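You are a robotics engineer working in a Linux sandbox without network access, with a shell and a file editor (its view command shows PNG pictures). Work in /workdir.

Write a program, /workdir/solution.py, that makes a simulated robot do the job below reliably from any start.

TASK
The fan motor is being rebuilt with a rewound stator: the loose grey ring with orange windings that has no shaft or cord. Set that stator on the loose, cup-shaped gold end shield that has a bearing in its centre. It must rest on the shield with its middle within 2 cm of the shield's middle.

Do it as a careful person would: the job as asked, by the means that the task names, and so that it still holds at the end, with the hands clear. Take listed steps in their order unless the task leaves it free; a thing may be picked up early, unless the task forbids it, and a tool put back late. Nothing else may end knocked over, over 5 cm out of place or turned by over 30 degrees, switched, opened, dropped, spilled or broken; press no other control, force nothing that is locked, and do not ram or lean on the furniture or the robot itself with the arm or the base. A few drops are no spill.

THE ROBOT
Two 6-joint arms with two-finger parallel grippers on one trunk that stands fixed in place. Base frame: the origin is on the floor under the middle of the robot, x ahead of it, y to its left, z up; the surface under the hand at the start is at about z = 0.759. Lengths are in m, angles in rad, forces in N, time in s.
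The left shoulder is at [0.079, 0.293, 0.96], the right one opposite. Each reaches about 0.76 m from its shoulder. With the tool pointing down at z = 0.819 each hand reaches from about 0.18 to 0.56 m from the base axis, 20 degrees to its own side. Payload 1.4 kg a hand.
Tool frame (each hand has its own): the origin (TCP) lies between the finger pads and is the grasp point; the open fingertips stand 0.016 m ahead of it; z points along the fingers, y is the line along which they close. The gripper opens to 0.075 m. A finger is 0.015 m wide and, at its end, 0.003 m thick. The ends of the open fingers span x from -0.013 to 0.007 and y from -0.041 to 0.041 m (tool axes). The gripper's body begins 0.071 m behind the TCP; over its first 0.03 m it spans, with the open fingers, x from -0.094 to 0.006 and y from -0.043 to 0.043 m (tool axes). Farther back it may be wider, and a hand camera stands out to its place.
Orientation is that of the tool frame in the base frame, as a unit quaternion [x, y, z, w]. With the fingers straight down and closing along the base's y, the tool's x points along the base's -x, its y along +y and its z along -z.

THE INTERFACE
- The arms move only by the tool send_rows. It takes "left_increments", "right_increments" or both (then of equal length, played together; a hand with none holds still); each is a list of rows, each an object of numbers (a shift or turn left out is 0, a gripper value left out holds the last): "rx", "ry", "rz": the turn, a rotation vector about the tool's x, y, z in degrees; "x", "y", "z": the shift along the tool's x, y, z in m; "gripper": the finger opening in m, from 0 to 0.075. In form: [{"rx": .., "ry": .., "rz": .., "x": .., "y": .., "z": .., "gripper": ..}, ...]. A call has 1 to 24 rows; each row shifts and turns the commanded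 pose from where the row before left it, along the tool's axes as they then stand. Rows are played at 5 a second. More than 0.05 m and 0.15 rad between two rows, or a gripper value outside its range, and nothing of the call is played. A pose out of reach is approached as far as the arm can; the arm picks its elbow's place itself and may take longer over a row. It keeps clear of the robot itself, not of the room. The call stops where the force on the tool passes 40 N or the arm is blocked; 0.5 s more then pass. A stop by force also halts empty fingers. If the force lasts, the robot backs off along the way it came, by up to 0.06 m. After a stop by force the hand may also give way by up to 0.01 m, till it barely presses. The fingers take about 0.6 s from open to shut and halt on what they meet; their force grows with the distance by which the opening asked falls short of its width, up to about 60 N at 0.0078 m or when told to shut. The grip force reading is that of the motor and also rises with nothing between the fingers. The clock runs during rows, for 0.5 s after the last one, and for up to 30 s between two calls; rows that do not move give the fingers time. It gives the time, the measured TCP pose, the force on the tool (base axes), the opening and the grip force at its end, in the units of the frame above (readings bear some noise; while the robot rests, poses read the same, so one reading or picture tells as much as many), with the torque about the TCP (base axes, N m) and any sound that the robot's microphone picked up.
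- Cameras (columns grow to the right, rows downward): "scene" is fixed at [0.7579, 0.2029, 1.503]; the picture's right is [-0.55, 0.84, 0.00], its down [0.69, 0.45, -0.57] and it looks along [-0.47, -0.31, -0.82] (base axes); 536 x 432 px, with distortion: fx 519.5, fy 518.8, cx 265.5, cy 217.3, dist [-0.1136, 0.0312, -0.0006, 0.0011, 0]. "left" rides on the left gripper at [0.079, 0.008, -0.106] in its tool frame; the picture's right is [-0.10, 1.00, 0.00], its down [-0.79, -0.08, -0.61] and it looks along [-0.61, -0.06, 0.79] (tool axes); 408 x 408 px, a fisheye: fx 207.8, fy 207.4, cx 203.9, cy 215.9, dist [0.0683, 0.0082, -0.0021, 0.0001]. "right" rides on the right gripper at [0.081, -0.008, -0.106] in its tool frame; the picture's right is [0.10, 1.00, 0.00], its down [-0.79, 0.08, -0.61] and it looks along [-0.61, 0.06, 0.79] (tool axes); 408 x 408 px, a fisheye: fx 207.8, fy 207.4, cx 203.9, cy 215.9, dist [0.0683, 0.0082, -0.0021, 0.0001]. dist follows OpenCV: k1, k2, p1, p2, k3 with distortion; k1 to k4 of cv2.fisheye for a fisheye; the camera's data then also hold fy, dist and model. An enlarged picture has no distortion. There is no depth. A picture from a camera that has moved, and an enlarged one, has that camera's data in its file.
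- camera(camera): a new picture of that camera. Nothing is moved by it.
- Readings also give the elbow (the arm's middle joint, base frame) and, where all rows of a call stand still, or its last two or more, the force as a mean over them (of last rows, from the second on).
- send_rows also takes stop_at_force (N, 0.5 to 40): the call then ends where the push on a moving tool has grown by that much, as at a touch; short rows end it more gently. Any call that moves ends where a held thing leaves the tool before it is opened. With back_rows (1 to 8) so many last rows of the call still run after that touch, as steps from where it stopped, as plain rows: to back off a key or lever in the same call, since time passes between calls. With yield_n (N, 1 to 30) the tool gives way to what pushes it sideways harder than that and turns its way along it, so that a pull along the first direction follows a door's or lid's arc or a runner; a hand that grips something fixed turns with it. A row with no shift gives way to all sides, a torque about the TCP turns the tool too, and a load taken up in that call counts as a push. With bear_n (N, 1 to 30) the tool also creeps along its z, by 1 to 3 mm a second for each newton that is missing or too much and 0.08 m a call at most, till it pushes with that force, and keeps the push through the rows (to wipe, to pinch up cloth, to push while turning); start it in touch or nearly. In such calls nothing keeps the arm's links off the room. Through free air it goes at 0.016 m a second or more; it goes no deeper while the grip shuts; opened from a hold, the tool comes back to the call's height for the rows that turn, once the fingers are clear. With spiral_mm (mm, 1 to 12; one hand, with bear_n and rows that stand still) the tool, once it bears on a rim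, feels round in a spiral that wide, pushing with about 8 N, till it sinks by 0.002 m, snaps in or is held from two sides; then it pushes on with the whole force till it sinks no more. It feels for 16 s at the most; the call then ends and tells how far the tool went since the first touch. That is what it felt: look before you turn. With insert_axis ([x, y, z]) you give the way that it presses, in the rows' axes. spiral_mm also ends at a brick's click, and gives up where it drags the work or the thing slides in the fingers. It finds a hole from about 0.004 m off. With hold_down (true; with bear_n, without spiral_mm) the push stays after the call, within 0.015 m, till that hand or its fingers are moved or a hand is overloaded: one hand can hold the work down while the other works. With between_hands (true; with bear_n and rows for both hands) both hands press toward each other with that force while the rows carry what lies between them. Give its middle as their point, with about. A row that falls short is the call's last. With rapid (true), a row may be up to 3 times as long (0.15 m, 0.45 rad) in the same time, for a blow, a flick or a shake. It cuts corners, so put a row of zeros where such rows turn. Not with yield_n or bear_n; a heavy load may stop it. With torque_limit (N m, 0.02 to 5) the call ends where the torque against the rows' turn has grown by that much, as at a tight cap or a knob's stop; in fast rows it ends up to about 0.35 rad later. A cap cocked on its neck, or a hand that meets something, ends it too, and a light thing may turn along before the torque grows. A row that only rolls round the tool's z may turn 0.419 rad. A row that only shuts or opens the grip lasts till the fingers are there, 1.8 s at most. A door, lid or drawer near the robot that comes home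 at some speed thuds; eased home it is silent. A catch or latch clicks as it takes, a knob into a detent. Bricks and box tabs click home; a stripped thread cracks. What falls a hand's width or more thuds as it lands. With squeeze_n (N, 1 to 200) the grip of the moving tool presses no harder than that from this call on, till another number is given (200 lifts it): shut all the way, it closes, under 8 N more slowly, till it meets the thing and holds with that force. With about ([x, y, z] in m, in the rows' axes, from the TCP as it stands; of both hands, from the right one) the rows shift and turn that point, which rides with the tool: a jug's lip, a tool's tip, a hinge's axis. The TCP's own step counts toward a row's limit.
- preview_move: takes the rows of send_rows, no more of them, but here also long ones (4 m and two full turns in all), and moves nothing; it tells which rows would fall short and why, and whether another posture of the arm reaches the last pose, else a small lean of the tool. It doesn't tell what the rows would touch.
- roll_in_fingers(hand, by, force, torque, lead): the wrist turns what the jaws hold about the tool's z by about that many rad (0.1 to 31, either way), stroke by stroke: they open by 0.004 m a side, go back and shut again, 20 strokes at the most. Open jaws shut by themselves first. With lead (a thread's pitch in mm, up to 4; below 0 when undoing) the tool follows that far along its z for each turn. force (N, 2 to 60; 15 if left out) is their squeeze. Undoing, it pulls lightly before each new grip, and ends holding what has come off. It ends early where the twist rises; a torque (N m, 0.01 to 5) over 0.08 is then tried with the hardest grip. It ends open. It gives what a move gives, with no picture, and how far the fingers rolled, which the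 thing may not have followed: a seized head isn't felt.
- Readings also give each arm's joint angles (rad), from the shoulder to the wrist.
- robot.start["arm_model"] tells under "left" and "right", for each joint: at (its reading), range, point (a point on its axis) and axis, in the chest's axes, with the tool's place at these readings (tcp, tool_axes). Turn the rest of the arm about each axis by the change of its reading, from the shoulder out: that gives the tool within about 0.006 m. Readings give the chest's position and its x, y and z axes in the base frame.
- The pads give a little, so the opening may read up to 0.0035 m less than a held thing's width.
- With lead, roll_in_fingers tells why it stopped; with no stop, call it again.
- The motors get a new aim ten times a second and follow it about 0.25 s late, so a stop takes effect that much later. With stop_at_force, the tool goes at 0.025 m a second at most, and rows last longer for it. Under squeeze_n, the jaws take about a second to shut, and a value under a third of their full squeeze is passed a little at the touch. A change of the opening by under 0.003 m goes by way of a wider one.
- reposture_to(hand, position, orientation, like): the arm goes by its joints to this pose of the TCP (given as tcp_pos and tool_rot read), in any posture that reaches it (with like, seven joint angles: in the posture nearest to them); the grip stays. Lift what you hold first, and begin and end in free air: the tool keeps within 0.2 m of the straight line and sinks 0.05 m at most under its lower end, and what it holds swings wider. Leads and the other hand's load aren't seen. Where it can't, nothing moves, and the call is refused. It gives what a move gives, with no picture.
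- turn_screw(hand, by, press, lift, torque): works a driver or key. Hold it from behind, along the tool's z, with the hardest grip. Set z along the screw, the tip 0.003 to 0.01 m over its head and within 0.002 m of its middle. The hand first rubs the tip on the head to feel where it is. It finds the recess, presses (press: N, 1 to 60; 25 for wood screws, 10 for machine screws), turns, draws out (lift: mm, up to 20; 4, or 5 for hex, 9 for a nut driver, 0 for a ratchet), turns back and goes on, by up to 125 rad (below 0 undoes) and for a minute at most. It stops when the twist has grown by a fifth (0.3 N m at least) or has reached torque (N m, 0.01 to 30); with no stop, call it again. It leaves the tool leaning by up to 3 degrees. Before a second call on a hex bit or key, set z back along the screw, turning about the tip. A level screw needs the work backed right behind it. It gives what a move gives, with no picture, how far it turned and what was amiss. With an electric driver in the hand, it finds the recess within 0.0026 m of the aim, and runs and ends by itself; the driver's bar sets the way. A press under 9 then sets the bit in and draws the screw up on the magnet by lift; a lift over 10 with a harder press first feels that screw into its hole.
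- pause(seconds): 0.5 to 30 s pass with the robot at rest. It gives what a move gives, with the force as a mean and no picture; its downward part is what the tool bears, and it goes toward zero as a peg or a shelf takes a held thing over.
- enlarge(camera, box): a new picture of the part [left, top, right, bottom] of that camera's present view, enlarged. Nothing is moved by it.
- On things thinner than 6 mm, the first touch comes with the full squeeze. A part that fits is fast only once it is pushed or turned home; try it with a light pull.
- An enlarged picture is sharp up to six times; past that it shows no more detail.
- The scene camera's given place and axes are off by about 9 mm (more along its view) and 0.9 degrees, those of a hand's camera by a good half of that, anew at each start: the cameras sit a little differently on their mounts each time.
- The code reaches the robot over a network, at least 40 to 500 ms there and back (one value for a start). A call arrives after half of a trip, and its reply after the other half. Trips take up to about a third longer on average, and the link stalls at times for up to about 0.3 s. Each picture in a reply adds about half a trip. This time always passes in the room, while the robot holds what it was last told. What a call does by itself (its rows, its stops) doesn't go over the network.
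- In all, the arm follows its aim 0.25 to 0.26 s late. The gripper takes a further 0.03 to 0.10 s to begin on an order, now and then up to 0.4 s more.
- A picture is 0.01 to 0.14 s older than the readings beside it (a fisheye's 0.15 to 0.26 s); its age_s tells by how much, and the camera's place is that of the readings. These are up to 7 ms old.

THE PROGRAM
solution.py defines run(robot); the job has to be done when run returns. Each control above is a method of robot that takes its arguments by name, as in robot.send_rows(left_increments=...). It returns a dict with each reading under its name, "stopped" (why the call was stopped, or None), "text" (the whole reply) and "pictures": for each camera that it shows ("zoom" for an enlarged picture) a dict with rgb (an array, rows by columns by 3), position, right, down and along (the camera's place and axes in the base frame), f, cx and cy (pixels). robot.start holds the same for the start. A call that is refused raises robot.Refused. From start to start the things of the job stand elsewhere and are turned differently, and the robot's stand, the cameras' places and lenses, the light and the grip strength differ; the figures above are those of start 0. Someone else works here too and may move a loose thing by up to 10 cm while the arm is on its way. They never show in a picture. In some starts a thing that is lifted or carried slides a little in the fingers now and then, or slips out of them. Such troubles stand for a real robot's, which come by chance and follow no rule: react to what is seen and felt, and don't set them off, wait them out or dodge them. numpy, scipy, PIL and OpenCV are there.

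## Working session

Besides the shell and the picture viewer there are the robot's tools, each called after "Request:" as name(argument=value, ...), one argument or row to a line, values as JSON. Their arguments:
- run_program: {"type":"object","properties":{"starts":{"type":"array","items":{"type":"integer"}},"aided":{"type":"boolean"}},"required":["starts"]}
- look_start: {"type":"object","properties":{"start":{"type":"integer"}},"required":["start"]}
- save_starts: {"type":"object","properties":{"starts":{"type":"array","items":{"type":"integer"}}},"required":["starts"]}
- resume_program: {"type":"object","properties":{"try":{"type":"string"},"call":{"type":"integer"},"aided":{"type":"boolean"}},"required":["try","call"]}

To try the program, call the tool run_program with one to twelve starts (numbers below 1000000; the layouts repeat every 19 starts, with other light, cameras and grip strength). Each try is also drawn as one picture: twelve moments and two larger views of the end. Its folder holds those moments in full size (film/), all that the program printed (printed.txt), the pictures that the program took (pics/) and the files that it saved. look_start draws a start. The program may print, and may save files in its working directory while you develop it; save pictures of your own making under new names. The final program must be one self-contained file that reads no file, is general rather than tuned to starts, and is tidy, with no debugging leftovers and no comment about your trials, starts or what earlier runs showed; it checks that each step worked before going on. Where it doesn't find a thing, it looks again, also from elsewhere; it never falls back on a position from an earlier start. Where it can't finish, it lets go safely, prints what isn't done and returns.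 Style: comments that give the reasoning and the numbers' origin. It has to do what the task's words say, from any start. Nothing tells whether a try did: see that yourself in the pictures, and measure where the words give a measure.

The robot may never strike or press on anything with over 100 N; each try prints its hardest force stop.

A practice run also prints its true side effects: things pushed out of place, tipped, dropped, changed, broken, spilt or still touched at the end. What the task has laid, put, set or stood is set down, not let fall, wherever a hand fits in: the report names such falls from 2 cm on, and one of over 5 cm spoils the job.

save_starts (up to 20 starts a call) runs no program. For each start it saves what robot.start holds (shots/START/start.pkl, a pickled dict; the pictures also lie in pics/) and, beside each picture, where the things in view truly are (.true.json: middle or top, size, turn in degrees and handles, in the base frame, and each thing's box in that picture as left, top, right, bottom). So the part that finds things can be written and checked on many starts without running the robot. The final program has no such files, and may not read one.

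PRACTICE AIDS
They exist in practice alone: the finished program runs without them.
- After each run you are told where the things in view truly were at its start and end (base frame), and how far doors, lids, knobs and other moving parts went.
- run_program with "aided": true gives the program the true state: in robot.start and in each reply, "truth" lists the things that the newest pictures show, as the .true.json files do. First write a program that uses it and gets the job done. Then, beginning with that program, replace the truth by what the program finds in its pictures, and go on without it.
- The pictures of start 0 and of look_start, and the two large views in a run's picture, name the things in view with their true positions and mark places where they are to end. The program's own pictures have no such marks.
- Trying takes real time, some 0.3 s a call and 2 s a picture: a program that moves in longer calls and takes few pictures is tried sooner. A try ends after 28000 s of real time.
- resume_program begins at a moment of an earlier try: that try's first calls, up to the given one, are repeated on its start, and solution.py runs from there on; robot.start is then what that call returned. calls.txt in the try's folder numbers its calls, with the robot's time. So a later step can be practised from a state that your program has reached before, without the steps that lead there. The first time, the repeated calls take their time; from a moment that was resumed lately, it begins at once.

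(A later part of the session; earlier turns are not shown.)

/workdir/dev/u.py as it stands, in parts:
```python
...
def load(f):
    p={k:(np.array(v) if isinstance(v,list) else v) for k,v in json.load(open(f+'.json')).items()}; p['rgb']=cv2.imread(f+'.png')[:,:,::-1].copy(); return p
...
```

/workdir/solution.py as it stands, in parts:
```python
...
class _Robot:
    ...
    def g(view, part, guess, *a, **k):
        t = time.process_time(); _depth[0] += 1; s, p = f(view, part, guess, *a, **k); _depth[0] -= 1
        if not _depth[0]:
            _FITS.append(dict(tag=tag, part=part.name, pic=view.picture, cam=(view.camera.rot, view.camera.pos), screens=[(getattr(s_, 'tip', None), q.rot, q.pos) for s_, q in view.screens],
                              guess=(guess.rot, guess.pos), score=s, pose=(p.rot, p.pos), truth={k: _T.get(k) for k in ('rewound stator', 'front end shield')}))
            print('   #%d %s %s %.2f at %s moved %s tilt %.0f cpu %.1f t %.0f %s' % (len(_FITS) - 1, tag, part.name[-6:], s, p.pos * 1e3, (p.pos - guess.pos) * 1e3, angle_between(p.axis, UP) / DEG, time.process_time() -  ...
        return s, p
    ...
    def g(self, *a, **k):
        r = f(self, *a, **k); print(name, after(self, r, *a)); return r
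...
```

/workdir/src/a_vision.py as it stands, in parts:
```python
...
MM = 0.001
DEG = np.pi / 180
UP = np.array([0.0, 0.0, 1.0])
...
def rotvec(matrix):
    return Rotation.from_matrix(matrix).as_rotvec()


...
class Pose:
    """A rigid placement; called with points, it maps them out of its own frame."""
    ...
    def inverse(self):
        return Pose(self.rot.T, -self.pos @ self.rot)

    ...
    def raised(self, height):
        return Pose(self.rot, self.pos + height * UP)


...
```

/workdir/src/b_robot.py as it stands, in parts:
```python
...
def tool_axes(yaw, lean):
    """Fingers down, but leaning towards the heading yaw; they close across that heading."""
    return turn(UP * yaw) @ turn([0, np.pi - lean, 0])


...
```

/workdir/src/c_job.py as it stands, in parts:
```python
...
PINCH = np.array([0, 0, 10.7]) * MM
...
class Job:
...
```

```bash
cd /workdir; cat src/c_job.py; cat src/z_dev.py
```

```text
# ---------------------------------------------------------------- The job

# Where the middle of the upper winding is pinched, in the tool frame. This centres it on the pads
# and leaves the fingertips 1 to 3 mm over the stack at any lean that is used.
PINCH = np.array([0, 0, 10.7]) * MM
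HELD = (54 * MM, 68 * MM)  # Openings that mean the winding: 64 mm wide, less the give of the pads.
# A lean of 20 degrees keeps the gripper's body from overhanging the stator towards the booth. More
# lean reaches farther, until at 48 degrees the camera comes down to the height of the parts.
LEANS = np.array([20, 24, 28, 32, 36, 40, 44, 48, 14]) * DEG
CAMERA_MIN_X = 0.18  # The robot's own stand reaches to x = 0.14, and the camera needs 4 cm of room.
CARRY = 38 * MM  # Height of the stator's foot: 14 mm more than the shield, yet no great fall.
BESIDE = 0.10  # At this distance the parts' corners are 1 cm apart, and the shield can be seen whole.
TILT = 9 * DEG  # For the entry; the winding's 1 mm of play in the cup allows 15 degrees.
SEATED = STATOR.STACK - STATOR.REST  # Height of the foot over the cup's mouth with the stack on the flange.
ASKEW = 8 * DEG  # A part that seems tilted by more truly is: the hand's readings err by 6 at most.
ROUNDS = 8


class Job:
    def __init__(self, robot):
        self.arms = [Arm(robot, "right"), Arm(robot, "left")]
        self.scene = Camera(robot, "scene")
        self.arm = None  # The working arm, with its lean and the heading of its tool.
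        self.lean = self.yaw = 0.0
        self.stator = self.shield = None  # Their poses as last seen.
        self.grasp = None  # The stator's pose in the tool frame while it is held.
        self.bench = self.source = None  # The bench's height as the arm reads it; where the stator stood.

    # ------------------------------------------------------------ Searching

    def search(self, part, cameras):
        """The part's pose from whichever of these cameras shows it, or None."""
        middle = np.array([0.4, 0.0, BENCH_Z + part.REST])  # 0.7 m round this covers both arms' reach.
        likely = [(strength, camera, point) for camera in cameras
                  for strength, point in spot(camera.whole(), part, middle, 0.7, 4)
                  if min(level_distance(point, arm.base) for arm in self.arms) < 0.74]
        for _, camera, point in sorted(likely, key=lambda entry: -entry[0])[:5]:
            view = camera.zoom(point, 80 * MM)
            if view:
                score, pose = locate(view, part, Pose(np.eye(3), point), 30 * MM)
                # The old motor's like parts lie on their sides, so they fail this.
                if score > TRUSTED and angle_between(pose.axis, UP) < 35 * DEG:
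                    return pose
        return None

    def cameras(self):
        return [self.scene] + [arm.camera for arm in self.arms if not arm.folded]

    def find(self, part):
        """Search with empty hands: as they stand, with them out of the way, then looking about."""
        pose = self.search(part, self.cameras())
        if pose:
            return pose
        for arm in self.arms:
            arm.fold()
        pose = self.search(part, [self.scene])
        if pose:
            return pose
        for arm in self.arms:
            for yaw in (0, -50, 50):  # A hand's starting place is known to be free; it turns there.
                arm.move(Pose(tool_axes(yaw * DEG, 10 * DEG), arm.start.pos), 0.15)
                pose = self.search(part, [arm.camera])
                if pose:
                    return pose
            arm.fold()
        raise Setback(f"the {part.name} is nowhere to be seen")

    # ------------------------------------------------------------ Choosing a posture

    @staticmethod
    def yaw_at(arm, point, leans, bend):
        """A heading at which the arm can pinch a stator at this point with these leans, or None."""
        straight_out = np.arctan2(*(point - arm.base)[1::-1])
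        for aside in (0, -15, 15, -30, 30, -45, 45, -60, 60, -75, 75):
            yaw = straight_out + aside * DEG
            poses = [Pose(tool_axes(yaw, lean), point + 25 * MM * UP) for lean in leans]
            if all(pose(arm.camera.mount.pos)[0] > CAMERA_MIN_X for pose in poses):
                fine = all(arm.reaches(pose.raised(h), bend) for pose in poses for h in (0, 50 * MM))
                return yaw if fine else None
        return None

    def choose_posture(self):
        """The arm and the least lean that serve both parts, or failing that, the stator alone.

        The tool keeps its lean while it holds the stator, less TILT at the entry. An elbow bent by
        0.8 rad has 4 cm of reach to spare for the errors of a first look; 0.4 rad has 1 cm.
        """
        stator, shield = self.stator.pos, self.shield.pos
        arms = sorted(self.arms, key=lambda arm: max(level_distance(p, arm.base) for p in (stator, shield)))
        for both, bend in ((True, 0.8), (True, 0.4), (False, 0.8), (False, 0.4)):
            for lean in LEANS:
                for arm in arms:
                    yaw = self.yaw_at(arm, stator, [lean], bend)
                    if yaw is None or both and self.yaw_at(arm, shield, [lean, lean - TILT], bend) is None:
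                        continue
                    self.arm, self.lean, self.yaw = arm, lean, yaw
                    return
        raise Setback("the stator is out of reach")

    # ------------------------------------------------------------ Picking up

    def pinch_pose(self):
        rot = swing(UP, self.stator.axis) @ tool_axes(self.yaw, self.lean)
        return Pose(rot, self.stator(STATOR.COIL_Z * UP) - rot @ PINCH)

    def see_stator(self, half, measure=track):
        """Measure the standing stator with the hand's camera; False if it is not where it was."""
        view = self.arm.camera.zoom(self.stator.pos, half)
        score, pose = measure(view, STATOR, self.stator) if view else (0.0, None)
        if score < TRUSTED:
            return False
        on_bench = level_distance(pose.pos, self.shield.pos) > 70 * MM
        self.stator = self.arm.level(pose) if on_bench and angle_between(pose.axis, UP) < ASKEW else pose
        return True

    def hover(self):
        """Bring the open hand 10 cm over the stator, following it if it has been moved."""
        for _ in range(4):
            self.choose_posture()
            for arm in self.arms:
                if arm is not self.arm:
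                    arm.fold()
            over = self.stator.pos
            self.arm.move(self.pinch_pose().raised(0.10), 0.15)
            self.arm.calibrate()
            if not self.see_stator(85 * MM, partial(locate, radius=40 * MM)):
                self.stator = self.find(STATOR)
            elif level_distance(self.stator.pos, over) < 30 * MM:
                return
        raise Setback("the hand's camera does not make out the stator")

    def pick_up(self):
        self.hover()
        arm = self.arm
        # The open fingers clear the winding by 5 mm a side: line up 3 cm over it, then go down.
        for height, tolerance in ((30 * MM, [4, 2.5, 6]), (0.0, [3, 3.5, 2])):
            for _ in range(5):
                arm.move(self.pinch_pose().raised(height), 0.05, within=2 * MM)
                if not self.see_stator(62 * MM):
                    raise Setback("the stator is no longer under the hand")
                miss = (arm.tool.pos - self.pinch_pose().raised(height).pos) @ turn(UP * self.yaw)
                if (abs(miss) < np.array(tolerance) * MM).all():
                    break
                if not height and abs(miss[1]) > 6 * MM:
                    raise Setback("the stator is not between the fingers")
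            else:
                raise Setback("the hand does not settle at the stator")
        self.grasp = arm.tool.inverse() * self.stator
        self.source = self.stator(STATOR.FOOT)
        on_shield = level_distance(self.stator.pos, self.shield.pos) < 70 * MM
        self.bench = self.shield.pos[2] - SHIELD.REST if on_shield else self.source[2]
        arm.grip(0.0)
        self.see_held()
        arm.move(arm.tool.raised(self.bench + CARRY - self.source[2]), 0.04, within=5 * MM, load=1.0)
        self.see_held()

    # ------------------------------------------------------------ Carrying

    @property
    def foot(self):
        return (self.arm.tool * self.grasp)(STATOR.FOOT)

    def feel_held(self):
        if not HELD[0] < self.arm.opening < HELD[1]:
            raise Setback("the stator is not in the fingers")

    def see_held(self, point=None, half=65 * MM):
        """Measure the stator in the fingers, where it may have slid; gives the view."""
        self.feel_held()
        arm = self.arm
        view = arm.camera.zoom((arm.tool * self.grasp).pos if point is None else point, half)
        score, pose = track(view, STATOR, arm.tool * self.grasp)
        self.feel_held()
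        if score < TRUSTED:
            raise Setback("the stator cannot be made out in the fingers")
        self.grasp = arm.tool.inverse() * pose
        # The pads cover some 12 mm of the winding; half of that off, a fresh grip is safer.
        slid = np.linalg.norm(self.grasp(STATOR.COIL_Z * UP) - PINCH)
        if slid > 7 * MM or angle_between(self.grasp.axis, tool_axes(0, self.lean)[2]) > 15 * DEG:
            raise Setback("the stator has slid in the fingers")
        view.screens.append((STATOR, pose))
        return view

    def bring(self, foot, speed, tilt=0.0, **options):
        """Move the held stator's foot to a point, level or with its far side tilted down."""
        rot = tool_axes(self.yaw, self.lean)
        rot = swing(rot @ self.grasp.axis, UP * np.cos(tilt) + heading(self.yaw) * np.sin(tilt)) @ rot
        self.arm.move(Pose(rot, foot - rot @ self.grasp(STATOR.FOOT)), speed, **options)

    def carry_to(self, point, height):
        yaw = self.yaw_at(self.arm, np.r_[point[:2], self.bench + STATOR.REST], [self.lean], 0.3)
        if yaw is None:
            raise Setback(f"the {self.arm.hand} arm does not reach the end shield")
        self.yaw = yaw
        self.bring(np.r_[point[:2], self.bench + height], 0.1, within=6 * MM)

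    def carry(self):
        """Take the stator to beside the shield, until the hand's camera has measured that."""
        misses = 0
        for _ in range(10):
            way = (self.shield.pos - self.foot) * [1, 1, 0]
            # Where the held stator hides the shield, it shows from nearer by and higher up.
            short = BESIDE if misses < 2 else 0.0
            left = np.linalg.norm(way) - short
            if left > 15 * MM:
                leg = left / np.ceil(left / 0.15)  # Short legs, so that a slip is noticed near its place.
                self.carry_to(self.foot + unit(way) * leg, CARRY if short else CARRY + 10 * MM)
            self.see_held()
            if level_distance(self.foot, self.shield.pos) > short + 25 * MM:
                continue
            view = self.arm.camera.zoom(self.shield.pos, 80 * MM)
            if view:
                view.screens.append((STATOR, self.arm.tool * self.grasp))
                score, pose = locate(view, SHIELD, self.shield, 40 * MM)
                if score > TRUSTED and angle_between(pose.axis, UP) < ASKEW:
                    self.shield = self.arm.level(pose)
                    self.bench = self.shield.pos[2] - SHIELD.REST
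                    return
            pose = self.search(SHIELD, self.cameras())
            misses += not pose or level_distance(pose.pos, self.shield.pos) < 40 * MM
            self.shield = pose or self.shield
            if misses > 2:
                break
        raise Setback("the hand's camera does not make out the end shield")

    # ------------------------------------------------------------ Setting down

    def see_both(self):
        """The foot's place from the middle of the cup's mouth, in mm: ahead, to the left, up."""
        view = self.see_held(self.shield.pos + 15 * MM * UP, 70 * MM)
        score, pose = track(view, SHIELD, self.shield)
        if score < TRUSTED or angle_between(pose.axis, UP) > ASKEW:
            return None
        self.shield = self.arm.level(pose)
        return (self.foot - self.shield.pos) @ turn(UP * self.yaw) / MM

    def step_to(self, offset, speed, tilt=TILT, **options):
        """Bring the foot to an offset like those of see_both, and see where it has got to."""
        self.bring(self.shield.pos + turn(UP * self.yaw) @ offset * MM, speed, tilt, **options)
        return self.see_both()

    def seat(self):
        """Let the lower winding into the cup; False if the shield was lost from sight.

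        It has 1 mm of play, less than the arm can aim. Tilted, and 5 mm short, its far side dips
        into the mouth with room to spare; pushed ahead from there, the round wall centres it.
        """
        self.yaw = self.yaw_at(self.arm, self.shield.pos, [self.lean, self.lean - TILT], 0.3)
        if self.yaw is None:
            self.yaw = np.arctan2(*(self.foot - self.arm.base)[1::-1])
            raise Setback(f"the {self.arm.hand} arm does not reach the end shield")
        # The tilt takes the far side 5 mm below the foot.
        self.arm.move(self.arm.tool.raised(self.shield.pos[2] + 18 * MM - self.foot[2]), 0.04)
        at = self.step_to([-5, 0, 18], 0.05)
        for _ in range(12):
            if at is None:
                return False
            if at[2] < -4 and np.hypot(*at[:2]) < 5:
                # Both sides are in: level it and let the flange take it, with 3 mm to spare.
                at = self.step_to([0, 0, SEATED / MM - 3], 0.015, 0.0, touching=True)
                if at is not None and at[2] > SEATED / MM + 2:
                    at = self.step_to([0, 0, SEATED / MM - 8], 0.015, 0.0, touching=True)
                if at is not None and at[2] < SEATED / MM + 2:
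                    return True
            elif at[2] < 2 and abs(at[1]) < 2.5 and -9 < at[0] < 0:
                at = self.step_to([4, -0.5 * at[1], -8], 0.012, touching=True)
                if at is None or at[2] < -4:
                    continue
            elif 2 <= at[2] < 14 and abs(at[1]) < 1.5 and abs(at[0] + 5) < 2.5:
                at = self.step_to([-5, 0, -2], 0.02)
                if at is None or at[2] < 2:
                    continue
            elif at[2] > 5:
                at = self.step_to([-5, 0, 10], 0.02, within=1.5 * MM)
                continue
            if at is not None:  # Caught on the rim: lift it off and line it up again.
                at = self.step_to([at[0], at[1], 11], 0.02, touching=True)
        raise Setback("the winding does not go into the cup")

    def set_on_shield(self):
        for _ in range(3):
            self.carry()
            if self.seat():
                return self.release()
            self.arm.move(self.arm.tool.raised(self.bench + CARRY - self.foot[2]), 0.03, touching=True)
        raise Setback("the end shield cannot be kept in sight")

    def set_aside(self):
        """Stand the held stator on the bench, clear of the shield, on the way that it came."""
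        arm = self.arm
        if level_distance(self.foot, self.shield.pos) < BESIDE - 10 * MM:
            arm.move(arm.tool.raised(max(0, self.bench + CARRY - self.foot[2])), 0.03)
            if level_distance(self.source, self.shield.pos) > BESIDE:
                self.carry_to(self.shield.pos + BESIDE * unit((self.source - self.shield.pos) * [1, 1, 0]), CARRY)
            else:
                self.carry_to(self.source, CARRY)
        self.bring(self.foot, 0.03)
        goal = arm.tool
        for _ in range(16):  # Down by steps, until the tool stays well behind: something bears the load.
            goal = goal.raised(-6 * MM)
            arm.move(goal, 0.03, touching=True)
            if arm.tool.pos[2] - goal.pos[2] > 12 * MM or arm.opening < HELD[0] / 2:
                return

    def release(self):
        """Open the hand without a jerk and lift it straight off the winding."""
        arm = self.arm
        if self.grasp:
            self.stator, self.grasp = arm.tool * self.grasp, None
        arm.relax()
        arm.grip(Arm.OPEN)
        if arm.tool.pos[2] < self.stator.pos[2] + 0.1:
            arm.move(arm.tool.raised(30 * MM), 0.03)
            arm.move(arm.tool.raised(60 * MM), 0.08)

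    # ------------------------------------------------------------ The whole

    def check(self):
        """With the hand clear, measure that the stator lies in the shield; gives how far off centre."""
        view = self.arm.camera.zoom(self.stator.pos, 75 * MM)
        score, stator = track(view, STATOR, self.stator) if view else (0.0, None)
        if score < TRUSTED:
            raise Setback("the stator is not where it was let go")
        view.screens.append((STATOR, stator))
        score, shield = track(view, SHIELD, self.shield)
        # From above the stator may cover the shield; that was last seen just before letting go.
        shield = shield if score > TRUSTED else self.shield
        x, y, z = shield.local(stator.pos)
        if np.hypot(x, y) > 12 * MM or z > 16 * MM or angle_between(stator.axis, shield.axis) > ASKEW:
            raise Setback("the stator does not lie flat in the end shield")
        return np.hypot(x, y)

    def attempt(self):
        self.stator = self.find(STATOR)
        # A shield that the stator lies on is hidden; it is measured again once that is lifted.
        if not self.shield or level_distance(self.stator.pos, self.shield.pos) > 70 * MM:
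            self.shield = self.find(SHIELD)
        self.pick_up()
        self.set_on_shield()
        return self.check()

    def recover(self):
        """Leave the hand empty, open and clear, letting nothing fall."""
        if self.arm and not self.arm.folded:
            if self.grasp and self.arm.opening > HELD[0] / 2:
                self.set_aside()
            self.release()


def run(robot):
    job, trouble = Job(robot), None
    for round_ in range(ROUNDS + 1):
        try:
            if trouble:
                job.recover()
            if round_ < ROUNDS:
                print(f"Done: the stator rests in the end shield, {job.attempt() / MM:.0f} mm off its middle.")
                return
        except (Setback, robot.Refused) as setback:
            trouble = setback
            print(f"Setback: {trouble}.")
    print(f"Not done: the stator is not seated on the end shield, as {trouble}.")


# ---- development logging (not part of the final program)
import pickle, time
np.set_printoptions(precision=1, suppress=True, linewidth=200)
_T, _FITS, _R = {}, [], []
def _note(r):
    for t in (r.get('truth') or []): _T[t['name']] = t
    if 'clock' in r: _T['clock'] = r['clock']
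    return r
class _Robot:
    def __init__(s, robot): s._r = robot; s.start = _note(robot.start); s.Refused = robot.Refused
    def __getattr__(s, k): return lambda **kw: _note(getattr(s._r, k)(**kw))
def _tr():
    if 'rewound stator' not in _T or 'front end shield' not in _T: return ''
    a, b = _T['rewound stator'], _T['front end shield']
    return 'T %s %s %s' % (np.array(a['centre']) * 1e3, a['tilt'], np.array(b['centre'][:2]) * 1e3)
_depth = [0]
def _wrapfit(f, tag):
    def g(view, part, guess, *a, **k):
        t = time.process_time(); _depth[0] += 1; s, p = f(view, part, guess, *a, **k); _depth[0] -= 1
        if not _depth[0]:
            _FITS.append(dict(tag=tag, part=part.name, pic=view.picture, cam=(view.camera.rot, view.camera.pos), screens=[(getattr(s_, 'tip', None), q.rot, q.pos) for s_, q in view.screens],
                              guess=(guess.rot, guess.pos), score=s, pose=(p.rot, p.pos), truth={k: _T.get(k) for k in ('rewound stator', 'front end shield')}))
            print('   #%d %s %s %.2f at %s moved %s tilt %.0f cpu %.1f t %.0f %s' % (len(_FITS) - 1, tag, part.name[-6:], s, p.pos * 1e3, (p.pos - guess.pos) * 1e3, angle_between(p.axis, UP) / DEG, time.process_time() - t, _T['clock'], _tr()))
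        return s, p
    return g
locate, track = _wrapfit(locate, 'locate'), _wrapfit(track, 'track')
Job.see_stator.__defaults__ = (track,)
def _wrap(cls, name, after):
    f = getattr(cls, name)
    def g(self, *a, **k):
        r = f(self, *a, **k); print(name, after(self, r, *a)); return r
    setattr(cls, name, g)
_wrap(Job, 'choose_posture', lambda j, r: '%s lean %.0f yaw %.0f' % (j.arm.hand, j.lean / DEG, j.yaw / DEG))
_wrap(Job, 'step_to', lambda j, r, o, *a: '%s -> %s F %s' % (np.array(o, float), r, j.arm.reading[j.arm.hand + '_wrist_force']))
_wrap(Job, 'see_held', lambda j, r, *a: 'off %s turned %.1f opening %.1f' % ((j.grasp(STATOR.COIL_Z * UP) - PINCH) * 1e3, angle_between(j.grasp.axis, tool_axes(0, j.lean)[2]) / DEG, j.arm.opening * 1e3))
_wrap(Job, 'set_aside', lambda j, r: j.foot * 1e3)
_wrap(Arm, 'calibrate', lambda a, r: a.camera.mount.pos * 1e3)
_run = run
def run(robot):
    import io, contextlib
    out = io.StringIO()
    try:
        with contextlib.redirect_stdout(out): _run(_Robot(robot))
    finally:
        open('log.txt', 'w').write(out.getvalue()); pickle.dump(_FITS, open('fits.pkl', 'wb'))
        print('\n'.join(l for l in out.getvalue().splitlines() if l.startswith(('Done', 'Not', 'Setback'))))
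```

```bash
cd /workdir; ls runs | tail -8; cat runs/012_start19/log.txt | cut -c1-220 | head -60; echo; cat dev/u.py; cat dev/show.py; cat dev/pics.py; cat dev/t9.py | head -40
```

```text
010_start1
010_start12
011_start1
011_start16
012_start19
012_start20
012_start26
012_start35
   #0 locate stator 0.62 at [566.2 -97.6 782.1] moved [-1.8  1.4  0.1] tilt 1 cpu 0.6 t 0 T [558. -98. 782.] 0 [450.  59.]
   #1 locate shield 0.67 at [444.8  40.7 787.4] moved [-9.2 -1.3  4.4] tilt 2 cpu 0.3 t 5 T [558. -98. 782.] 0 [450.  59.]
choose_posture right lean 24 yaw 22
calibrate [  80.6   -6.  -109.6]
   #2 locate stator 0.51 at [557.9 -99.6 781.2] moved [-8.4 -2.  -0.9] tilt 1 cpu 0.6 t 12 T [558. -98. 782.] 0 [450.  59.]
   #3 track stator 0.58 at [559.2 -97.7 781.3] moved [-0.8  1.5  0.2] tilt 0 cpu 0.1 t 17 T [558. -98. 782.] 0 [450.  59.]
   #4 track stator 0.60 at [559.2 -98.4 781.2] moved [ 0.1 -0.4 -0.1] tilt 0 cpu 0.1 t 20 T [558. -98. 782.] 0 [450.  59.]
   #5 track stator 0.59 at [559.2 -98.4 781.3] moved [-0.2 -0.2  0.4] tilt 0 cpu 0.1 t 22 T [558. -98. 782.] 0 [450.  59.]
see_held off [1.4 0.1 0.4] turned 0.3 opening 62.7
   #6 track stator 0.60 at [560.7 -98.5 822. ] moved [0.1 0.  0. ] tilt 0 cpu 0.1 t 28 T [559. -98. 821.] 0 [450.  59.]
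see_held off [1.4 0.1 0.4] turned 0.4 opening 62.7
   #7 track stator 0.60 at [507.2 -35.3 815.4] moved [ 0.  0. -0.] tilt 0 cpu 0.1 t 31 T [506. -37. 814.] 1 [450.  59.]
see_held off [1.4 0.1 0.5] turned 0.4 opening 62.7
   #8 locate shield 0.55 at [450.   58.7 785.3] moved [ 5.2 18.  -2.1] tilt 0 cpu 0.4 t 32 T [506. -37. 814.] 1 [450.  59.]
   #9 track stator 0.59 at [449.2  58.4 837.4] moved [-0.1 -0.1  0.1] tilt 8 cpu 0.1 t 39 T [450.  57. 836.] 8 [450.  59.]
see_held off [1.4 0.1 0.3] turned 0.4 opening 62.7
   #10 track shield 0.59 at [449.2  59.5 786.3] moved [-0.4  1.1  1.1] tilt 0 cpu 0.1 t 39 T [450.  57. 836.] 8 [450.  59.]
step_to [-5.  0. 18.] -> [-4.2 -0.8 28.4] F [-5.7, -6.1, -4.4]
   #11 track stator 0.61 at [449.6  58.4 818.6] moved [-0.   0.  -0.1] tilt 9 cpu 0.1 t 45 T [448.  59. 816.] 9 [450.  59.]
see_held off [1.4 0.1 0.4] turned 0.4 opening 62.7
   #12 track shield 0.53 at [451.9  58.  786.3] moved [ 2.1 -1.6  0. ] tilt 0 cpu 0.1 t 45 T [448.  59. 816.] 9 [450.  59.]
step_to [-5.  0. 10.] -> [-5.   1.9  9.6] F [2.3, 3.4, -3.6]
   #13 track stator 0.58 at [450.7  54.4 810.9] moved [-0.  -0.1 -0. ] tilt 10 cpu 0.1 t 49 T [449.  55. 809.] 10 [450.  59.]
see_held off [1.5 0.1 0.4] turned 0.4 opening 62.7
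   #14 track shield 0.53 at [452.4  58.  785.2] moved [ 0.2 -0.  -1.1] tilt 0 cpu 0.1 t 49 T [449.  55. 809.] 10 [450.  59.]
step_to [-5.  0. 10.] -> [-7.7 -1.5  3. ] F [-3.1, -1.5, -4.4]
   #15 track stator 0.57 at [449.9  53.1 809.9] moved [ 0.  0. -0.] tilt 10 cpu 0.1 t 52 T [448.  54. 807.] 10 [450.  59.]
see_held off [1.4 0.1 0.5] turned 0.4 opening 62.7
   #16 track shield 0.49 at [451.4  59.4 787.7] moved [-1.2  1.3  2.5] tilt 1 cpu 1.3 t 52 T [448.  54. 807.] 10 [450.  59.]
step_to [-7.7 -1.5 11. ] -> [-9.2 -3.6 -0.5] F [0.1, 0.2, -5.3]
   #17 track stator 0.61 at [451.4  53.2 821.3] moved [-0. -0.  0.] tilt 9 cpu 0.2 t 56 T [449.  54. 819.] 10 [450.  59.]
see_held off [1.5 0.1 0.4] turned 0.4 opening 62.7
   #18 track shield 0.54 at [452.6  58.3 785.4] moved [ 0.6 -1.1 -2.3] tilt 0 cpu 1.7 t 56 T [449.  54. 819.] 10 [450.  59.]
step_to [-9.2 -3.6 11. ] -> [-7.7 -3.  13.2] F [-4.4, -3.6, -4.2]
   #19 track stator 0.60 at [450.5  56.8 818.4] moved [ 0.  0. -0.] tilt 9 cpu 0.1 t 60 T [450.  55. 817.] 10 [450.  59.]
see_held off [1.4 0.1 0.4] turned 0.4 opening 62.7
   #20 track shield 0.53 at [450.6  60.  785.4] moved [-1.8  1.7  0. ] tilt 0 cpu 0.1 t 60 T [450.  55. 817.] 10 [450.  59.]
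step_to [-5.  0. 10.] -> [-5.8 -2.3 10.2] F [-1.9, -2.9, -2.3]
   #21 track stator 0.60 at [449.2  59.  817.1] moved [ 0.  -0.1  0. ] tilt 9 cpu 0.1 t 62 T [449.  58. 815.] 10 [450.  59.]
see_held off [1.5 0.1 0.4] turned 0.4 opening 62.7
   #22 track shield 0.52 at [450.6  59.8 785.8] moved [-0.1 -0.1  0.4] tilt 0 cpu 0.1 t 62 T [449.  58. 815.] 10 [450.  59.]
step_to [-5.  0. 10.] -> [-5.1  0.4  8.5] F [-1.7, -2.9, -3.5]
   #23 track stator 0.58 at [451.3  60.3 808.9] moved [-0.  0. -0.] tilt 9 cpu 0.1 t 65 T [451.  60. 807.] 10 [450.  59.]
see_held off [1.5 0.1 0.4] turned 0.4 opening 62.7
   #24 track shield 0.58 at [451.1  59.  785.6] moved [ 0.4 -0.7 -0.2] tilt 0 cpu 0.1 t 65 T [451.  60. 807.] 10 [450.  59.]
step_to [-5.  0. -2.] -> [-2.5  0.7  0.5] F [-1.1, -1.6, -2.2]
Setback: the right arm does not reach where it should go.
Setback: the right arm does not reach where it should go.
Setback: the right arm does not reach where it should go.
Setback: the right arm does not reach where it should go.
Setback: the right arm does not reach where it should go.
Setback: the right arm does not reach where it should go.
Setback: the right arm does not reach where it should go.
Setback: the right arm does not reach where it should go.
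Setback: the right arm does not reach where it should go.
Not done: the stator is not seated on the end shield, as the right arm does not reach where it should go.

import sys,pickle,json,glob,time; import numpy as np,cv2
np.set_printoptions(precision=1,suppress=True,linewidth=200)
exec(''.join(open('/workdir/src/'+f).read() for f in ('a_vision.py','b_robot.py','c_job.py')))
def load(f):
    p={k:(np.array(v) if isinstance(v,list) else v) for k,v in json.load(open(f+'.json')).items()}; p['rgb']=cv2.imread(f+'.png')[:,:,::-1].copy(); return p
def plain(p): return View(p,Pose(Rotation.from_matrix(np.array([p[k] for k in('right','down','along')]).T).as_matrix(),p['position']))
def view_of(F):
    return View(F['pic'],Pose(*F['cam']),[(STATOR if t is None else Fingers(2*t[1]),Pose(r,p)) for t,r,p in F['screens']])
def part_of(F): return STATOR if F['part']=='stator' else SHIELD
def draw(view,items,txt='',sz=400):
    k=sz/max(view.size); im=cv2.resize(view.picture['rgb'][:,:,::-1],None,fx=k,fy=k,interpolation=cv2.INTER_CUBIC)
    c=np.zeros((sz,sz,3),np.uint8); c[:im.shape[0],:im.shape[1]]=im[:sz,:sz]
    for part,pose in items:
        e=view.edges(part,pose)
        for (u,v),kk in zip(e[1],e[4]): cv2.circle(c,(int(((u+.5)*k-.5)*16),int(((v+.5)*k-.5)*16)),int(16*sz/500),[(0,255,0),(255,0,255),(0,0,255),(255,255,0)][kk],-1,cv2.LINE_AA,4)
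    cv2.putText(c,txt,(3,14),0,.45,(0,0,0),3);cv2.putText(c,txt,(3,14),0,.45,(0,255,255),1); return c
def sheet(ims,cols,f='/workdir/dev/a.png'):
    ims=list(ims)
    while len(ims)%cols: ims.append(ims[0]*0)
    cv2.imwrite(f,np.vstack([np.hstack(ims[i:i+cols]) for i in range(0,len(ims),cols)]))
from u import *
# show.py run size cols idx...
F=pickle.load(open('/workdir/runs/%s/fits.pkl'%sys.argv[1],'rb')); sz=int(sys.argv[2])
sheet([draw(view_of(F[int(i)]),[(part_of(F[int(i)]),Pose(*F[int(i)]['pose']))],'#%s %.2f'%(i,F[int(i)]['score']),sz) for i in sys.argv[4:]],int(sys.argv[3]))
import cv2,glob,numpy as np,sys
# usage: pics.py size cols globs...
sz=int(sys.argv[1]); cols=int(sys.argv[2]); fs=[f for g in sys.argv[3:] for f in sorted(glob.glob(g))]
ims=[]
for f in fs:
    im=cv2.imread(f); k=sz/max(im.shape[:2]); im=cv2.resize(im,None,fx=k,fy=k,interpolation=cv2.INTER_AREA if k<1 else cv2.INTER_CUBIC)
    c=np.zeros((sz,sz,3),np.uint8); c[:im.shape[0],:im.shape[1]]=im[:sz,:sz]; p=f.split('/'); cv2.putText(c,p[1][-7:]+' '+p[-1][:-4],(3,14),0,.45,(0,255,0),1); ims.append(c)
while len(ims)%cols: ims.append(ims[0]*0)
cv2.imwrite('dev/a.png',np.vstack([np.hstack(ims[i:i+cols]) for i in range(0,len(ims),cols)]))
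from util import *
from vis import *
def things(s):
    return sum([ (lambda j: j if isinstance(j,list) else j.get('things',j))(json.load(open(f))) for f in glob.glob(f'shots/{s}/pics/*.true.json')],[])
if __name__=='__main__':
    ims=[]
    for s in range(38):
        r=pickle.load(open(f'shots/{s}/start.pkl','rb')); T=things(s); H=np.array(truth(T,'front end shield')['centre'])
        for c in ('scene','right','left'):
            v=View(r['pictures'][c]); P,pl,ins=v.plan(H+UP*0.004,0.069,0.001)
            uv=v.project(P).astype(np.float32); im=cv2.remap(v.picture['rgb'][:,:,::-1].copy(),uv,None,cv2.INTER_LINEAR); cv2.putText(im,f'{s}{c[0]}',(2,12),0,.4,(0,255,0)); ims.append(im)
    sheet(ims,12)
```

```bash
cd /workdir; cat runs/012_start26/log.txt | cut -c1-200 | head -30; ls runs/012_start26; head -c 2500 runs/012_start26/calls.txt
```

```text
   #0 locate stator 0.61 at [ 217.6 -375.2  778.2] moved [-2.4 -0.2 -3.8] tilt 0 cpu 0.6 t 0 T [ 215. -377.  782.] 0 [ 259. -176.]
   #1 locate shield 0.68 at [ 264.1 -171.4  779. ] moved [ 5.1  5.6 -4. ] tilt 3 cpu 0.3 t 7 T [ 215. -377.  782.] 0 [ 259. -176.]
choose_posture right lean 20 yaw -85
calibrate [  82.5   -9.  -112.9]
   #2 locate stator 0.55 at [ 215.3 -372.5  777.9] moved [-2.3  2.7 -0.3] tilt 2 cpu 0.5 t 16 T [ 215. -377.  782.] 0 [ 259. -176.]
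   #3 track stator 0.58 at [ 217.7 -375.3  778.7] moved [-1.2  0.5  0.8] tilt 0 cpu 0.1 t 22 T [ 215. -377.  782.] 0 [ 259. -176.]
   #4 track stator 0.58 at [ 217.8 -374.9  778.4] moved [-0.   0.3 -0.3] tilt 0 cpu 0.1 t 28 T [ 215. -377.  782.] 0 [ 259. -176.]
   #5 track stator 0.57 at [ 217.9 -374.9  778.4] moved [ 0.1 -0.  -0. ] tilt 0 cpu 0.1 t 32 T [ 215. -377.  782.] 0 [ 259. -176.]
   #6 track stator 0.57 at [ 217.9 -375.   778.5] moved [ 0.  -0.   0.1] tilt 0 cpu 0.1 t 37 T [ 215. -377.  782.] 0 [ 259. -176.]
   #7 track stator 0.57 at [ 217.8 -374.9  778.5] moved [-0.   0.1 -0. ] tilt 0 cpu 0.1 t 42 T [ 215. -377.  782.] 0 [ 259. -176.]
   #8 track stator 0.57 at [ 217.9 -375.   778.4] moved [ 0.1 -0.1 -0. ] tilt 0 cpu 0.1 t 46 T [ 215. -377.  782.] 0 [ 259. -176.]
Setback: the hand does not settle at the stator.
   #9 locate stator 0.58 at [ 225.4 -360.4  777.1] moved [-3.6 -0.4 -4.9] tilt 1 cpu 0.7 t 59 T [ 215. -377.  782.] 0 [ 259. -176.]
   #10 locate shield 0.67 at [ 265.3 -176.4  782.9] moved [ 0.3 -2.4 -0.1] tilt 0 cpu 0.3 t 59 T [ 215. -377.  782.] 0 [ 259. -176.]
choose_posture right lean 20 yaw -80
calibrate [  82.5   -9.  -112.9]
   #11 locate stator 0.55 at [ 219.3 -373.2  778. ] moved [ -6.1 -12.8   0.9] tilt 0 cpu 0.6 t 68 T [ 215. -377.  782.] 0 [ 259. -176.]
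   #12 track stator 0.61 at [ 218.4 -374.9  778.5] moved [-1.1 -1.1  0.6] tilt 0 cpu 0.2 t 74 T [ 215. -377.  782.] 0 [ 259. -176.]
   #13 track stator 0.61 at [ 218.1 -374.8  778.4] moved [-0.1 -0.1 -0. ] tilt 0 cpu 0.2 t 79 T [ 215. -377.  782.] 0 [ 259. -176.]
   #14 track stator 0.61 at [ 218.2 -374.9  778.5] moved [-0. -0.  0.] tilt 0 cpu 0.2 t 84 T [ 215. -377.  782.] 0 [ 259. -176.]
Setback: the right arm did not get through.
   #15 locate stator 0.61 at [ 218.  -375.3  778.8] moved [-5.   2.7 -3.2] tilt 0 cpu 0.7 t 94 T [ 215. -377.  782.] 0 [ 259. -176.]
   #16 locate shield 0.66 at [ 265.4 -176.4  783. ] moved [ 0.4 -2.4 -0. ] tilt 0 cpu 0.3 t 94 T [ 215. -377.  782.] 0 [ 259. -176.]
choose_posture right lean 20 yaw -85
calibrate [  82.5   -9.  -112.8]
   #17 locate stator 0.54 at [ 219.  -376.4  778.5] moved [ 1.  -1.  -0.3] tilt 0 cpu 0.7 t 103 T [ 215. -377.  782.] 0 [ 259. -176.]
   #18 track stator 0.58 at [ 217.9 -375.3  778.6] moved [-0.9  0.6  0.2] tilt 0 cpu 0.2 t 108 T [ 215. -377.  782.] 0 [ 259. -176.]
   #19 track stator 0.57 at [ 218.  -375.3  778.6] moved [-0.  -0.1 -0.1] tilt 0 cpu 0.2 t 113 T [ 215. -377.  782.] 0 [ 259. -176.]
   #20 track stator 0.57 at [ 217.8 -375.3  778.5] moved [-0.1 -0.  -0. ] tilt 0 cpu 0.1 t 118 T [ 215. -377.  782.] 0 [ 259. -176.]
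   #21 track stator 0.57 at [ 217.9 -375.3  778.6] moved [-0.  -0.1  0. ] tilt 0 cpu 0.2 t 123 T [ 215. -377.  782.] 0 [ 259. -176.]
calls.txt
film
film.png
fits.pkl
log.txt
pics
printed.txt
solution.py
1 0.1 s camera
2 0.9 s camera
3 1.6 s camera
4 2.2 s enlarge
5 3.1 s camera
6 4.0 s camera
7 4.8 s camera
8 6.6 s pause
9 6.8 s enlarge
10 9.1 s reposture_to
11 13.5 s send_rows
12 14.7 s pause
13 15.0 s enlarge
14 16.4 s pause
15 16.6 s enlarge
16 20.0 s send_rows
17 20.9 s send_rows
18 22.2 s pause
19 22.5 s enlarge
20 24.1 s send_rows
21 25.2 s send_rows
22 26.4 s send_rows
23 27.6 s pause
24 27.9 s enlarge
25 29.2 s send_rows
26 30.2 s send_rows
27 31.2 s send_rows
28 32.4 s pause
29 32.7 s enlarge
30 33.9 s send_rows
31 34.8 s send_rows
32 35.8 s send_rows
33 37.1 s pause
34 37.3 s enlarge
35 38.5 s send_rows
36 39.5 s send_rows
37 40.4 s send_rows
38 41.6 s pause
39 41.9 s enlarge
40 43.1 s send_rows
41 44.0 s send_rows
42 45.0 s send_rows
43 46.2 s pause
44 46.5 s enlarge
45 52.3 s send_rows
46 55.6 s send_rows
47 56.8 s send_rows
48 57.0 s camera
49 57.7 s camera
50 59.2 s pause
51 59.5 s enlarge
52 60.5 s camera
53 61.4 s camera
54 62.2 s enlarge
55 65.0 s send_rows
56 66.2 s pause
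57 66.5 s enlarge
58 67.9 s pause
59 68.2 s enlarge
60 70.9 s send_rows
61 71.9 s send_rows
62 72.8 s send_rows
63 74.1 s pause
64 74.3 s enlarge
65 75.6 s send_rows
66 76.6 s send_rows
67 77.5 s send_rows
68 78.8 s pause
69 79.0 s enlarge
70 80.3 s send_rows
71 81.5 s send_rows
72 82.6 s send_rows
73 83.8 s pause
74 84.1 s enlarge
75 85.5 s send_rows
76 87.3 s send_rows
77 88.2 s send_rows
78 89.4 s send_rows
79 91.8 s send_rows
80 93.7 s send_rows
81 94.0 s camera
82 94.7 s camera
83 95.3 s enlarge
84 96.4 s camera
85 97.2 s camera
86 98.0 s enlarge
87 100.3 s send_rows
88 101.5 s pause
89 101.8 s enlarge
90 103.2 s pause
91 103.5 s enlarge
92 106.8 s send_rows
93 108.0 s pause
94 108.3 s enlarge
95 109.7 s send_rows
96 110.9 s send_rows
97 112.1 s send_rows
98 113.3 s pause
99 113.5 s enlarge
100 115.0 s send_rows
101 116.2 s send_rows
102 117.1 s send_rows
103 118.4 s pause
104 118.7 s enlarge
105 119.9 s send_rows
106 120.8 s send_rows
107 121.8 s send_rows
108 123.0 s pause
109 123.3 s enlarge
110 124.6 s send_rows
111 125.5 s send_rows
112 126.5 s send_rows
113 127.7 s pause
114 128.0 s enlarge
115 129.4 s send_rows
116 130.6 s send_rows
117 132.3 s send_rows
118 133.3 s send_rows
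119 134.4 s send_rows
120 136.8 s send_rows
121 138.8 s send_rows
122 139.0 s camera
123 139.7 s camera
124 140.4 s enlarge
125 141.5 s camera
126 142.3 s camera
127 143.1 s enlarge
128 145.4 s send_rows
129 146.6 s pause
130 146.9 s enlarge
131 148.3 s pause
132 148.5 s enlarge
133 151
```

```bash
cd /workdir; cat > src/x_prev.py <<'EOF'

def run(robot):
    import re
    job = Job(robot); arm = job.arms[0]
    T = {t['name']: t for t in robot.start['truth']}
    P = np.array(T['rewound stator']['centre']); P = P + 16*MM*UP
    print(P)
    texts = {}
    for yaw in range(-135, 61, 15):
        line = ''
        for lean in (-10, 0, 10, 20, 30):
            rot = tool_axes(yaw*DEG, lean*DEG); g = Pose(rot, P - rot @ PINCH)
            poses = [arm.tool, g.raised(0.1), g]
            steps = [a.inverse()*b for a, b in zip(poses, poses[1:])]
            rows = [dict(zip(("x", "y", "z", "rx", "ry", "rz"), np.r_[s.pos, rotvec(s.rot) / DEG].tolist())) for s in steps]
            r = robot.preview_move(right_increments=rows)
            t = r['text']; key = re.sub(r'[-\d.]+', '#', t)
            if key not in texts: texts[key] = (len(texts), t)
            j = arm.inverse(g, arm.home)
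            line += '  %d(%s camx %3.0f)' % (texts[key][0], 'ik ' if j is not None else 'no ', g(arm.camera.mount.pos)[0]*1e3)
        print(yaw, line)
    for k, t in texts.values(): print(k, t[:600])
    print(list(r.keys()))
EOF
cat src/a_vision.py src/b_robot.py src/c_job.py src/x_prev.py > solution.py
```

```text
(no output)
```

Request:
run_program(
  starts=[26],
  aided=true,
)

```text
start 26: the program ran to its end; ended at 17 s after 70 calls; force stops 0; side effects: none; picture: runs/013_start26/film.png
truly, at the start (base frame, m): rewound stator middle [0.215, -0.377, 0.782], turned 171.0 degrees; front end shield middle [0.259, -0.176, 0.771], turned -155.0 degrees; plain yoke clamp middle [0.568, -0.271, 0.763], turned 22.0 degrees
truly, at the end (base frame, m): rewound stator middle [0.215, -0.377, 0.782], turned 171.0 degrees; front end shield middle [0.259, -0.176, 0.771], turned -155.0 degrees; plain yoke clamp middle [0.568, -0.271, 0.763], turned 22.0 degrees
[ 0.215 -0.377  0.798]
-135   0(ik  camx 251)  1(ik  camx 267)  1(ik  camx 280)  1(ik  camx 291)  2(no  camx 300)
-120   1(ik  camx 238)  1(ik  camx 249)  1(ik  camx 258)  1(ik  camx 266)  1(ik  camx 273)
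-105   1(ik  camx 223)  1(ik  camx 229)  1(ik  camx 234)  1(ik  camx 238)  1(ik  camx 241)
-90   1(ik  camx 208)  1(ik  camx 208)  1(ik  camx 208)  1(ik  camx 208)  1(ik  camx 208)
-75   1(ik  camx 193)  1(ik  camx 187)  1(ik  camx 182)  1(ik  camx 178)  1(ik  camx 175)
-60   3(ik  camx 179)  1(ik  camx 169)  1(ik  camx 159)  1(ik  camx 151)  1(ik  camx 145)
-45   3(ik  camx 168)  3(ik  camx 153)  1(ik  camx 140)  4(ik  camx 128)  4(ik  camx 119)
-30   3(ik  camx 160)  3(ik  camx 142)  5(ik  camx 125)  4(ik  camx 111)  4(ik  camx 100)
-15   3(ik  camx 156)  3(ik  camx 136)  5(ik  camx 117)  4(ik  camx 102)  4(ik  camx  89)
0   3(ik  camx 156)  3(ik  camx 135)  3(ik  camx 116)  1(ik  camx 100)  1(ik  camx  87)
15   3(ik  camx 160)  3(ik  camx 139)  3(ik  camx 121)  3(ik  camx 105)  1(ik  camx  93)
30   3(ik  camx 168)  3(ik  camx 149)  3(ik  camx 133)  1(ik  camx 119)  1(ik  camx 108)
45   3(ik  camx 179)  3(ik  camx 163)  1(ik  camx 150)  1(ik  camx 139)  1(ik  camx 130)
60   3(ik  camx 192)  1(ik  camx 181)  1(ik  camx 172)  1(ik  camx 164)  1(ik  camx 157)
0 right hand would fall short: row 2 (row 2: the arm would meet the robot's body; short by 0.047 m and 0.0 rad; no clear posture reaches the last pose from here)
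1 right hand would fall short: row 2 (row 2: the arm would meet the robot's body; short by 0.039 m and 0.0 rad; no clear posture reaches the last pose from here; it does with the tool turned by [0.0, 0.524, 0.0] rad about the base axes)
2 right hand would fall short: row 1, 2 (row 1: joint 6 at its end (1 is at the shoulder); short by 0.003 m and 0.14 rad; no clear posture reaches the last pose from here; it does with the tool turned by [0.244, -0.017, -0.087] rad about the base axes)
3 every row is in reach
4 right hand would fall short: row 1, 2 (row 1: the arm would meet the robot's body; short by 0.015 m and 0.192 rad; no clear posture reaches the last pose from here; it does with the tool turned by [0.0, 0.262, -0.07] rad about the base axes)
5 right hand would fall short: row 2 (row 2: the arm would meet the robot's body; short by 0.099 m and 0.0 rad; another posture of the arm reaches the last pose)
['stopped', 'text', 'right hand would fall short', 'truth', 'pictures']
```

```bash
cd /workdir; python3 dev/pics.py 536 2 'shots/26/pics/000_scene.png' 'shots/0/pics/000_scene.png' 'shots/1/pics/000_scene.png' 'shots/16/pics/000_scene.png'; cd dev; python3 - <<'EOF'
import json,glob,numpy as np
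def things(s):
    return sum([ (lambda j: j if isinstance(j,list) else j.get('things',j))(json.load(open(f))) for f in glob.glob(f'../shots/{s}/pics/*.true.json')],[])
for s in range(19):
    T={t['name']:t for t in things(s)}
    o=''
    for n,t in T.items():
        c=np.array(t.get('centre',t.get('top')))
        o+=' %s(%d,%d)'%(n.split()[-1][:6],c[0]*1e3,c[1]*1e3)
    a,b=[np.array(T[n]['centre'][:2]) for n in ('rewound stator','front end shield')]
    print(s,'rR %.2f %.2f rL %.2f %.2f'%tuple(np.linalg.norm(p-[.06,y]) for y in(-.3,.3) for p in (a,b)),o)
EOF
```

```text
0 rR 0.54 0.53 rL 0.64 0.46  stator(558,-98) shield(450,59) screw(580,169) bearin(520,367) clip(464,453) clamp(629,175) cover(550,460) cowl(597,464) guard(586,529) yoke(587,527)
1 rR 0.23 0.28 rL 0.72 0.53  stator(268,-387) shield(309,-171) screw(529,-241) clamp(568,-271) screw(569,-253) ends(664,-418) bearin(627,-58) clip(648,42) screwd(705,-422) lead(716,-354)
2 rR 0.60 0.52 rL 0.70 0.35  stator(625,-107) shield(359,123) screw(615,204) clip(499,488) bearin(555,402) clamp(664,211) cover(585,495) cowl(633,500)
3 rR 0.48 0.55 rL 0.69 0.34  stator(532,-202) shield(369,151) screw(580,169) clamp(629,175) bearin(520,367) clip(464,453) cover(550,460)
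4 rR 0.24 0.27 rL 0.73 0.45  stator(274,-399) shield(248,-113) clamp(568,-271) screw(569,-253) clip(648,42) clamp(632,-504) screwd(705,-422)
5 rR 0.22 0.29 rL 0.69 0.47  stator(272,-358) shield(282,-109) clamp(568,-271) screw(569,-253) clip(648,42) spacer(670,-265)
6 rR 0.34 0.23 rL 0.79 0.54  stator(374,-421) shield(270,-202) clamp(568,-271)
7 rR 0.17 0.23 rL 0.69 0.52  stator(215,-377) shield(259,-176) clamp(568,-271)
8 rR 0.24 0.37 rL 0.78 0.45  stator(232,-461) shield(339,-56) screw(529,-240) clamp(568,-271) screw(569,-253)
9 rR 0.23 0.33 rL 0.77 0.56  stator(231,-455) shield(363,-173) clamp(568,-271)
10 rR 0.49 0.49 rL 0.65 0.50  stator(525,-150) shield(457,-5) clamp(699,175) bearin(590,367) clip(534,453)
11 rR 0.50 0.52 rL 0.68 0.46  stator(542,-175) shield(448,51) clamp(629,175) bearin(520,367) clip(464,453) cover(550,460)
12 rR 0.62 0.47 rL 0.65 0.42  stator(620,-37) shield(390,35) clip(534,453) bearin(590,367) screw(687,188) clamp(699,175)
13 rR 0.46 0.54 rL 0.54 0.40  stator(456,-70) shield(414,110) clip(464,453) bearin(519,367) clamp(629,175) cover(550,460)
14 rR 0.53 0.51 rL 0.70 0.40  stator(575,-176) shield(401,84) bearin(520,367) clamp(629,175) clip(464,453) cover(550,460)
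15 rR 0.54 0.45 rL 0.64 0.52  stator(561,-97) shield(439,-56) screw(580,169) screw(617,188) clamp(629,175) bearin(520,367) clip(464,453) cover(550,460)
16 rR 0.48 0.61 rL 0.57 0.33  stator(483,-83) shield(380,218) clip(499,488) bearin(555,402) clamp(664,211) cover(585,495) cowl(633,500)
17 rR 0.59 0.44 rL 0.70 0.41  stator(619,-123) shield(359,16) clamp(629,175) bearin(519,367) clip(464,453) cover(550,460)
18 rR 0.56 0.53 rL 0.59 0.45  stator(547,-32) shield(447,65) clip(499,488) bearin(555,402)
```

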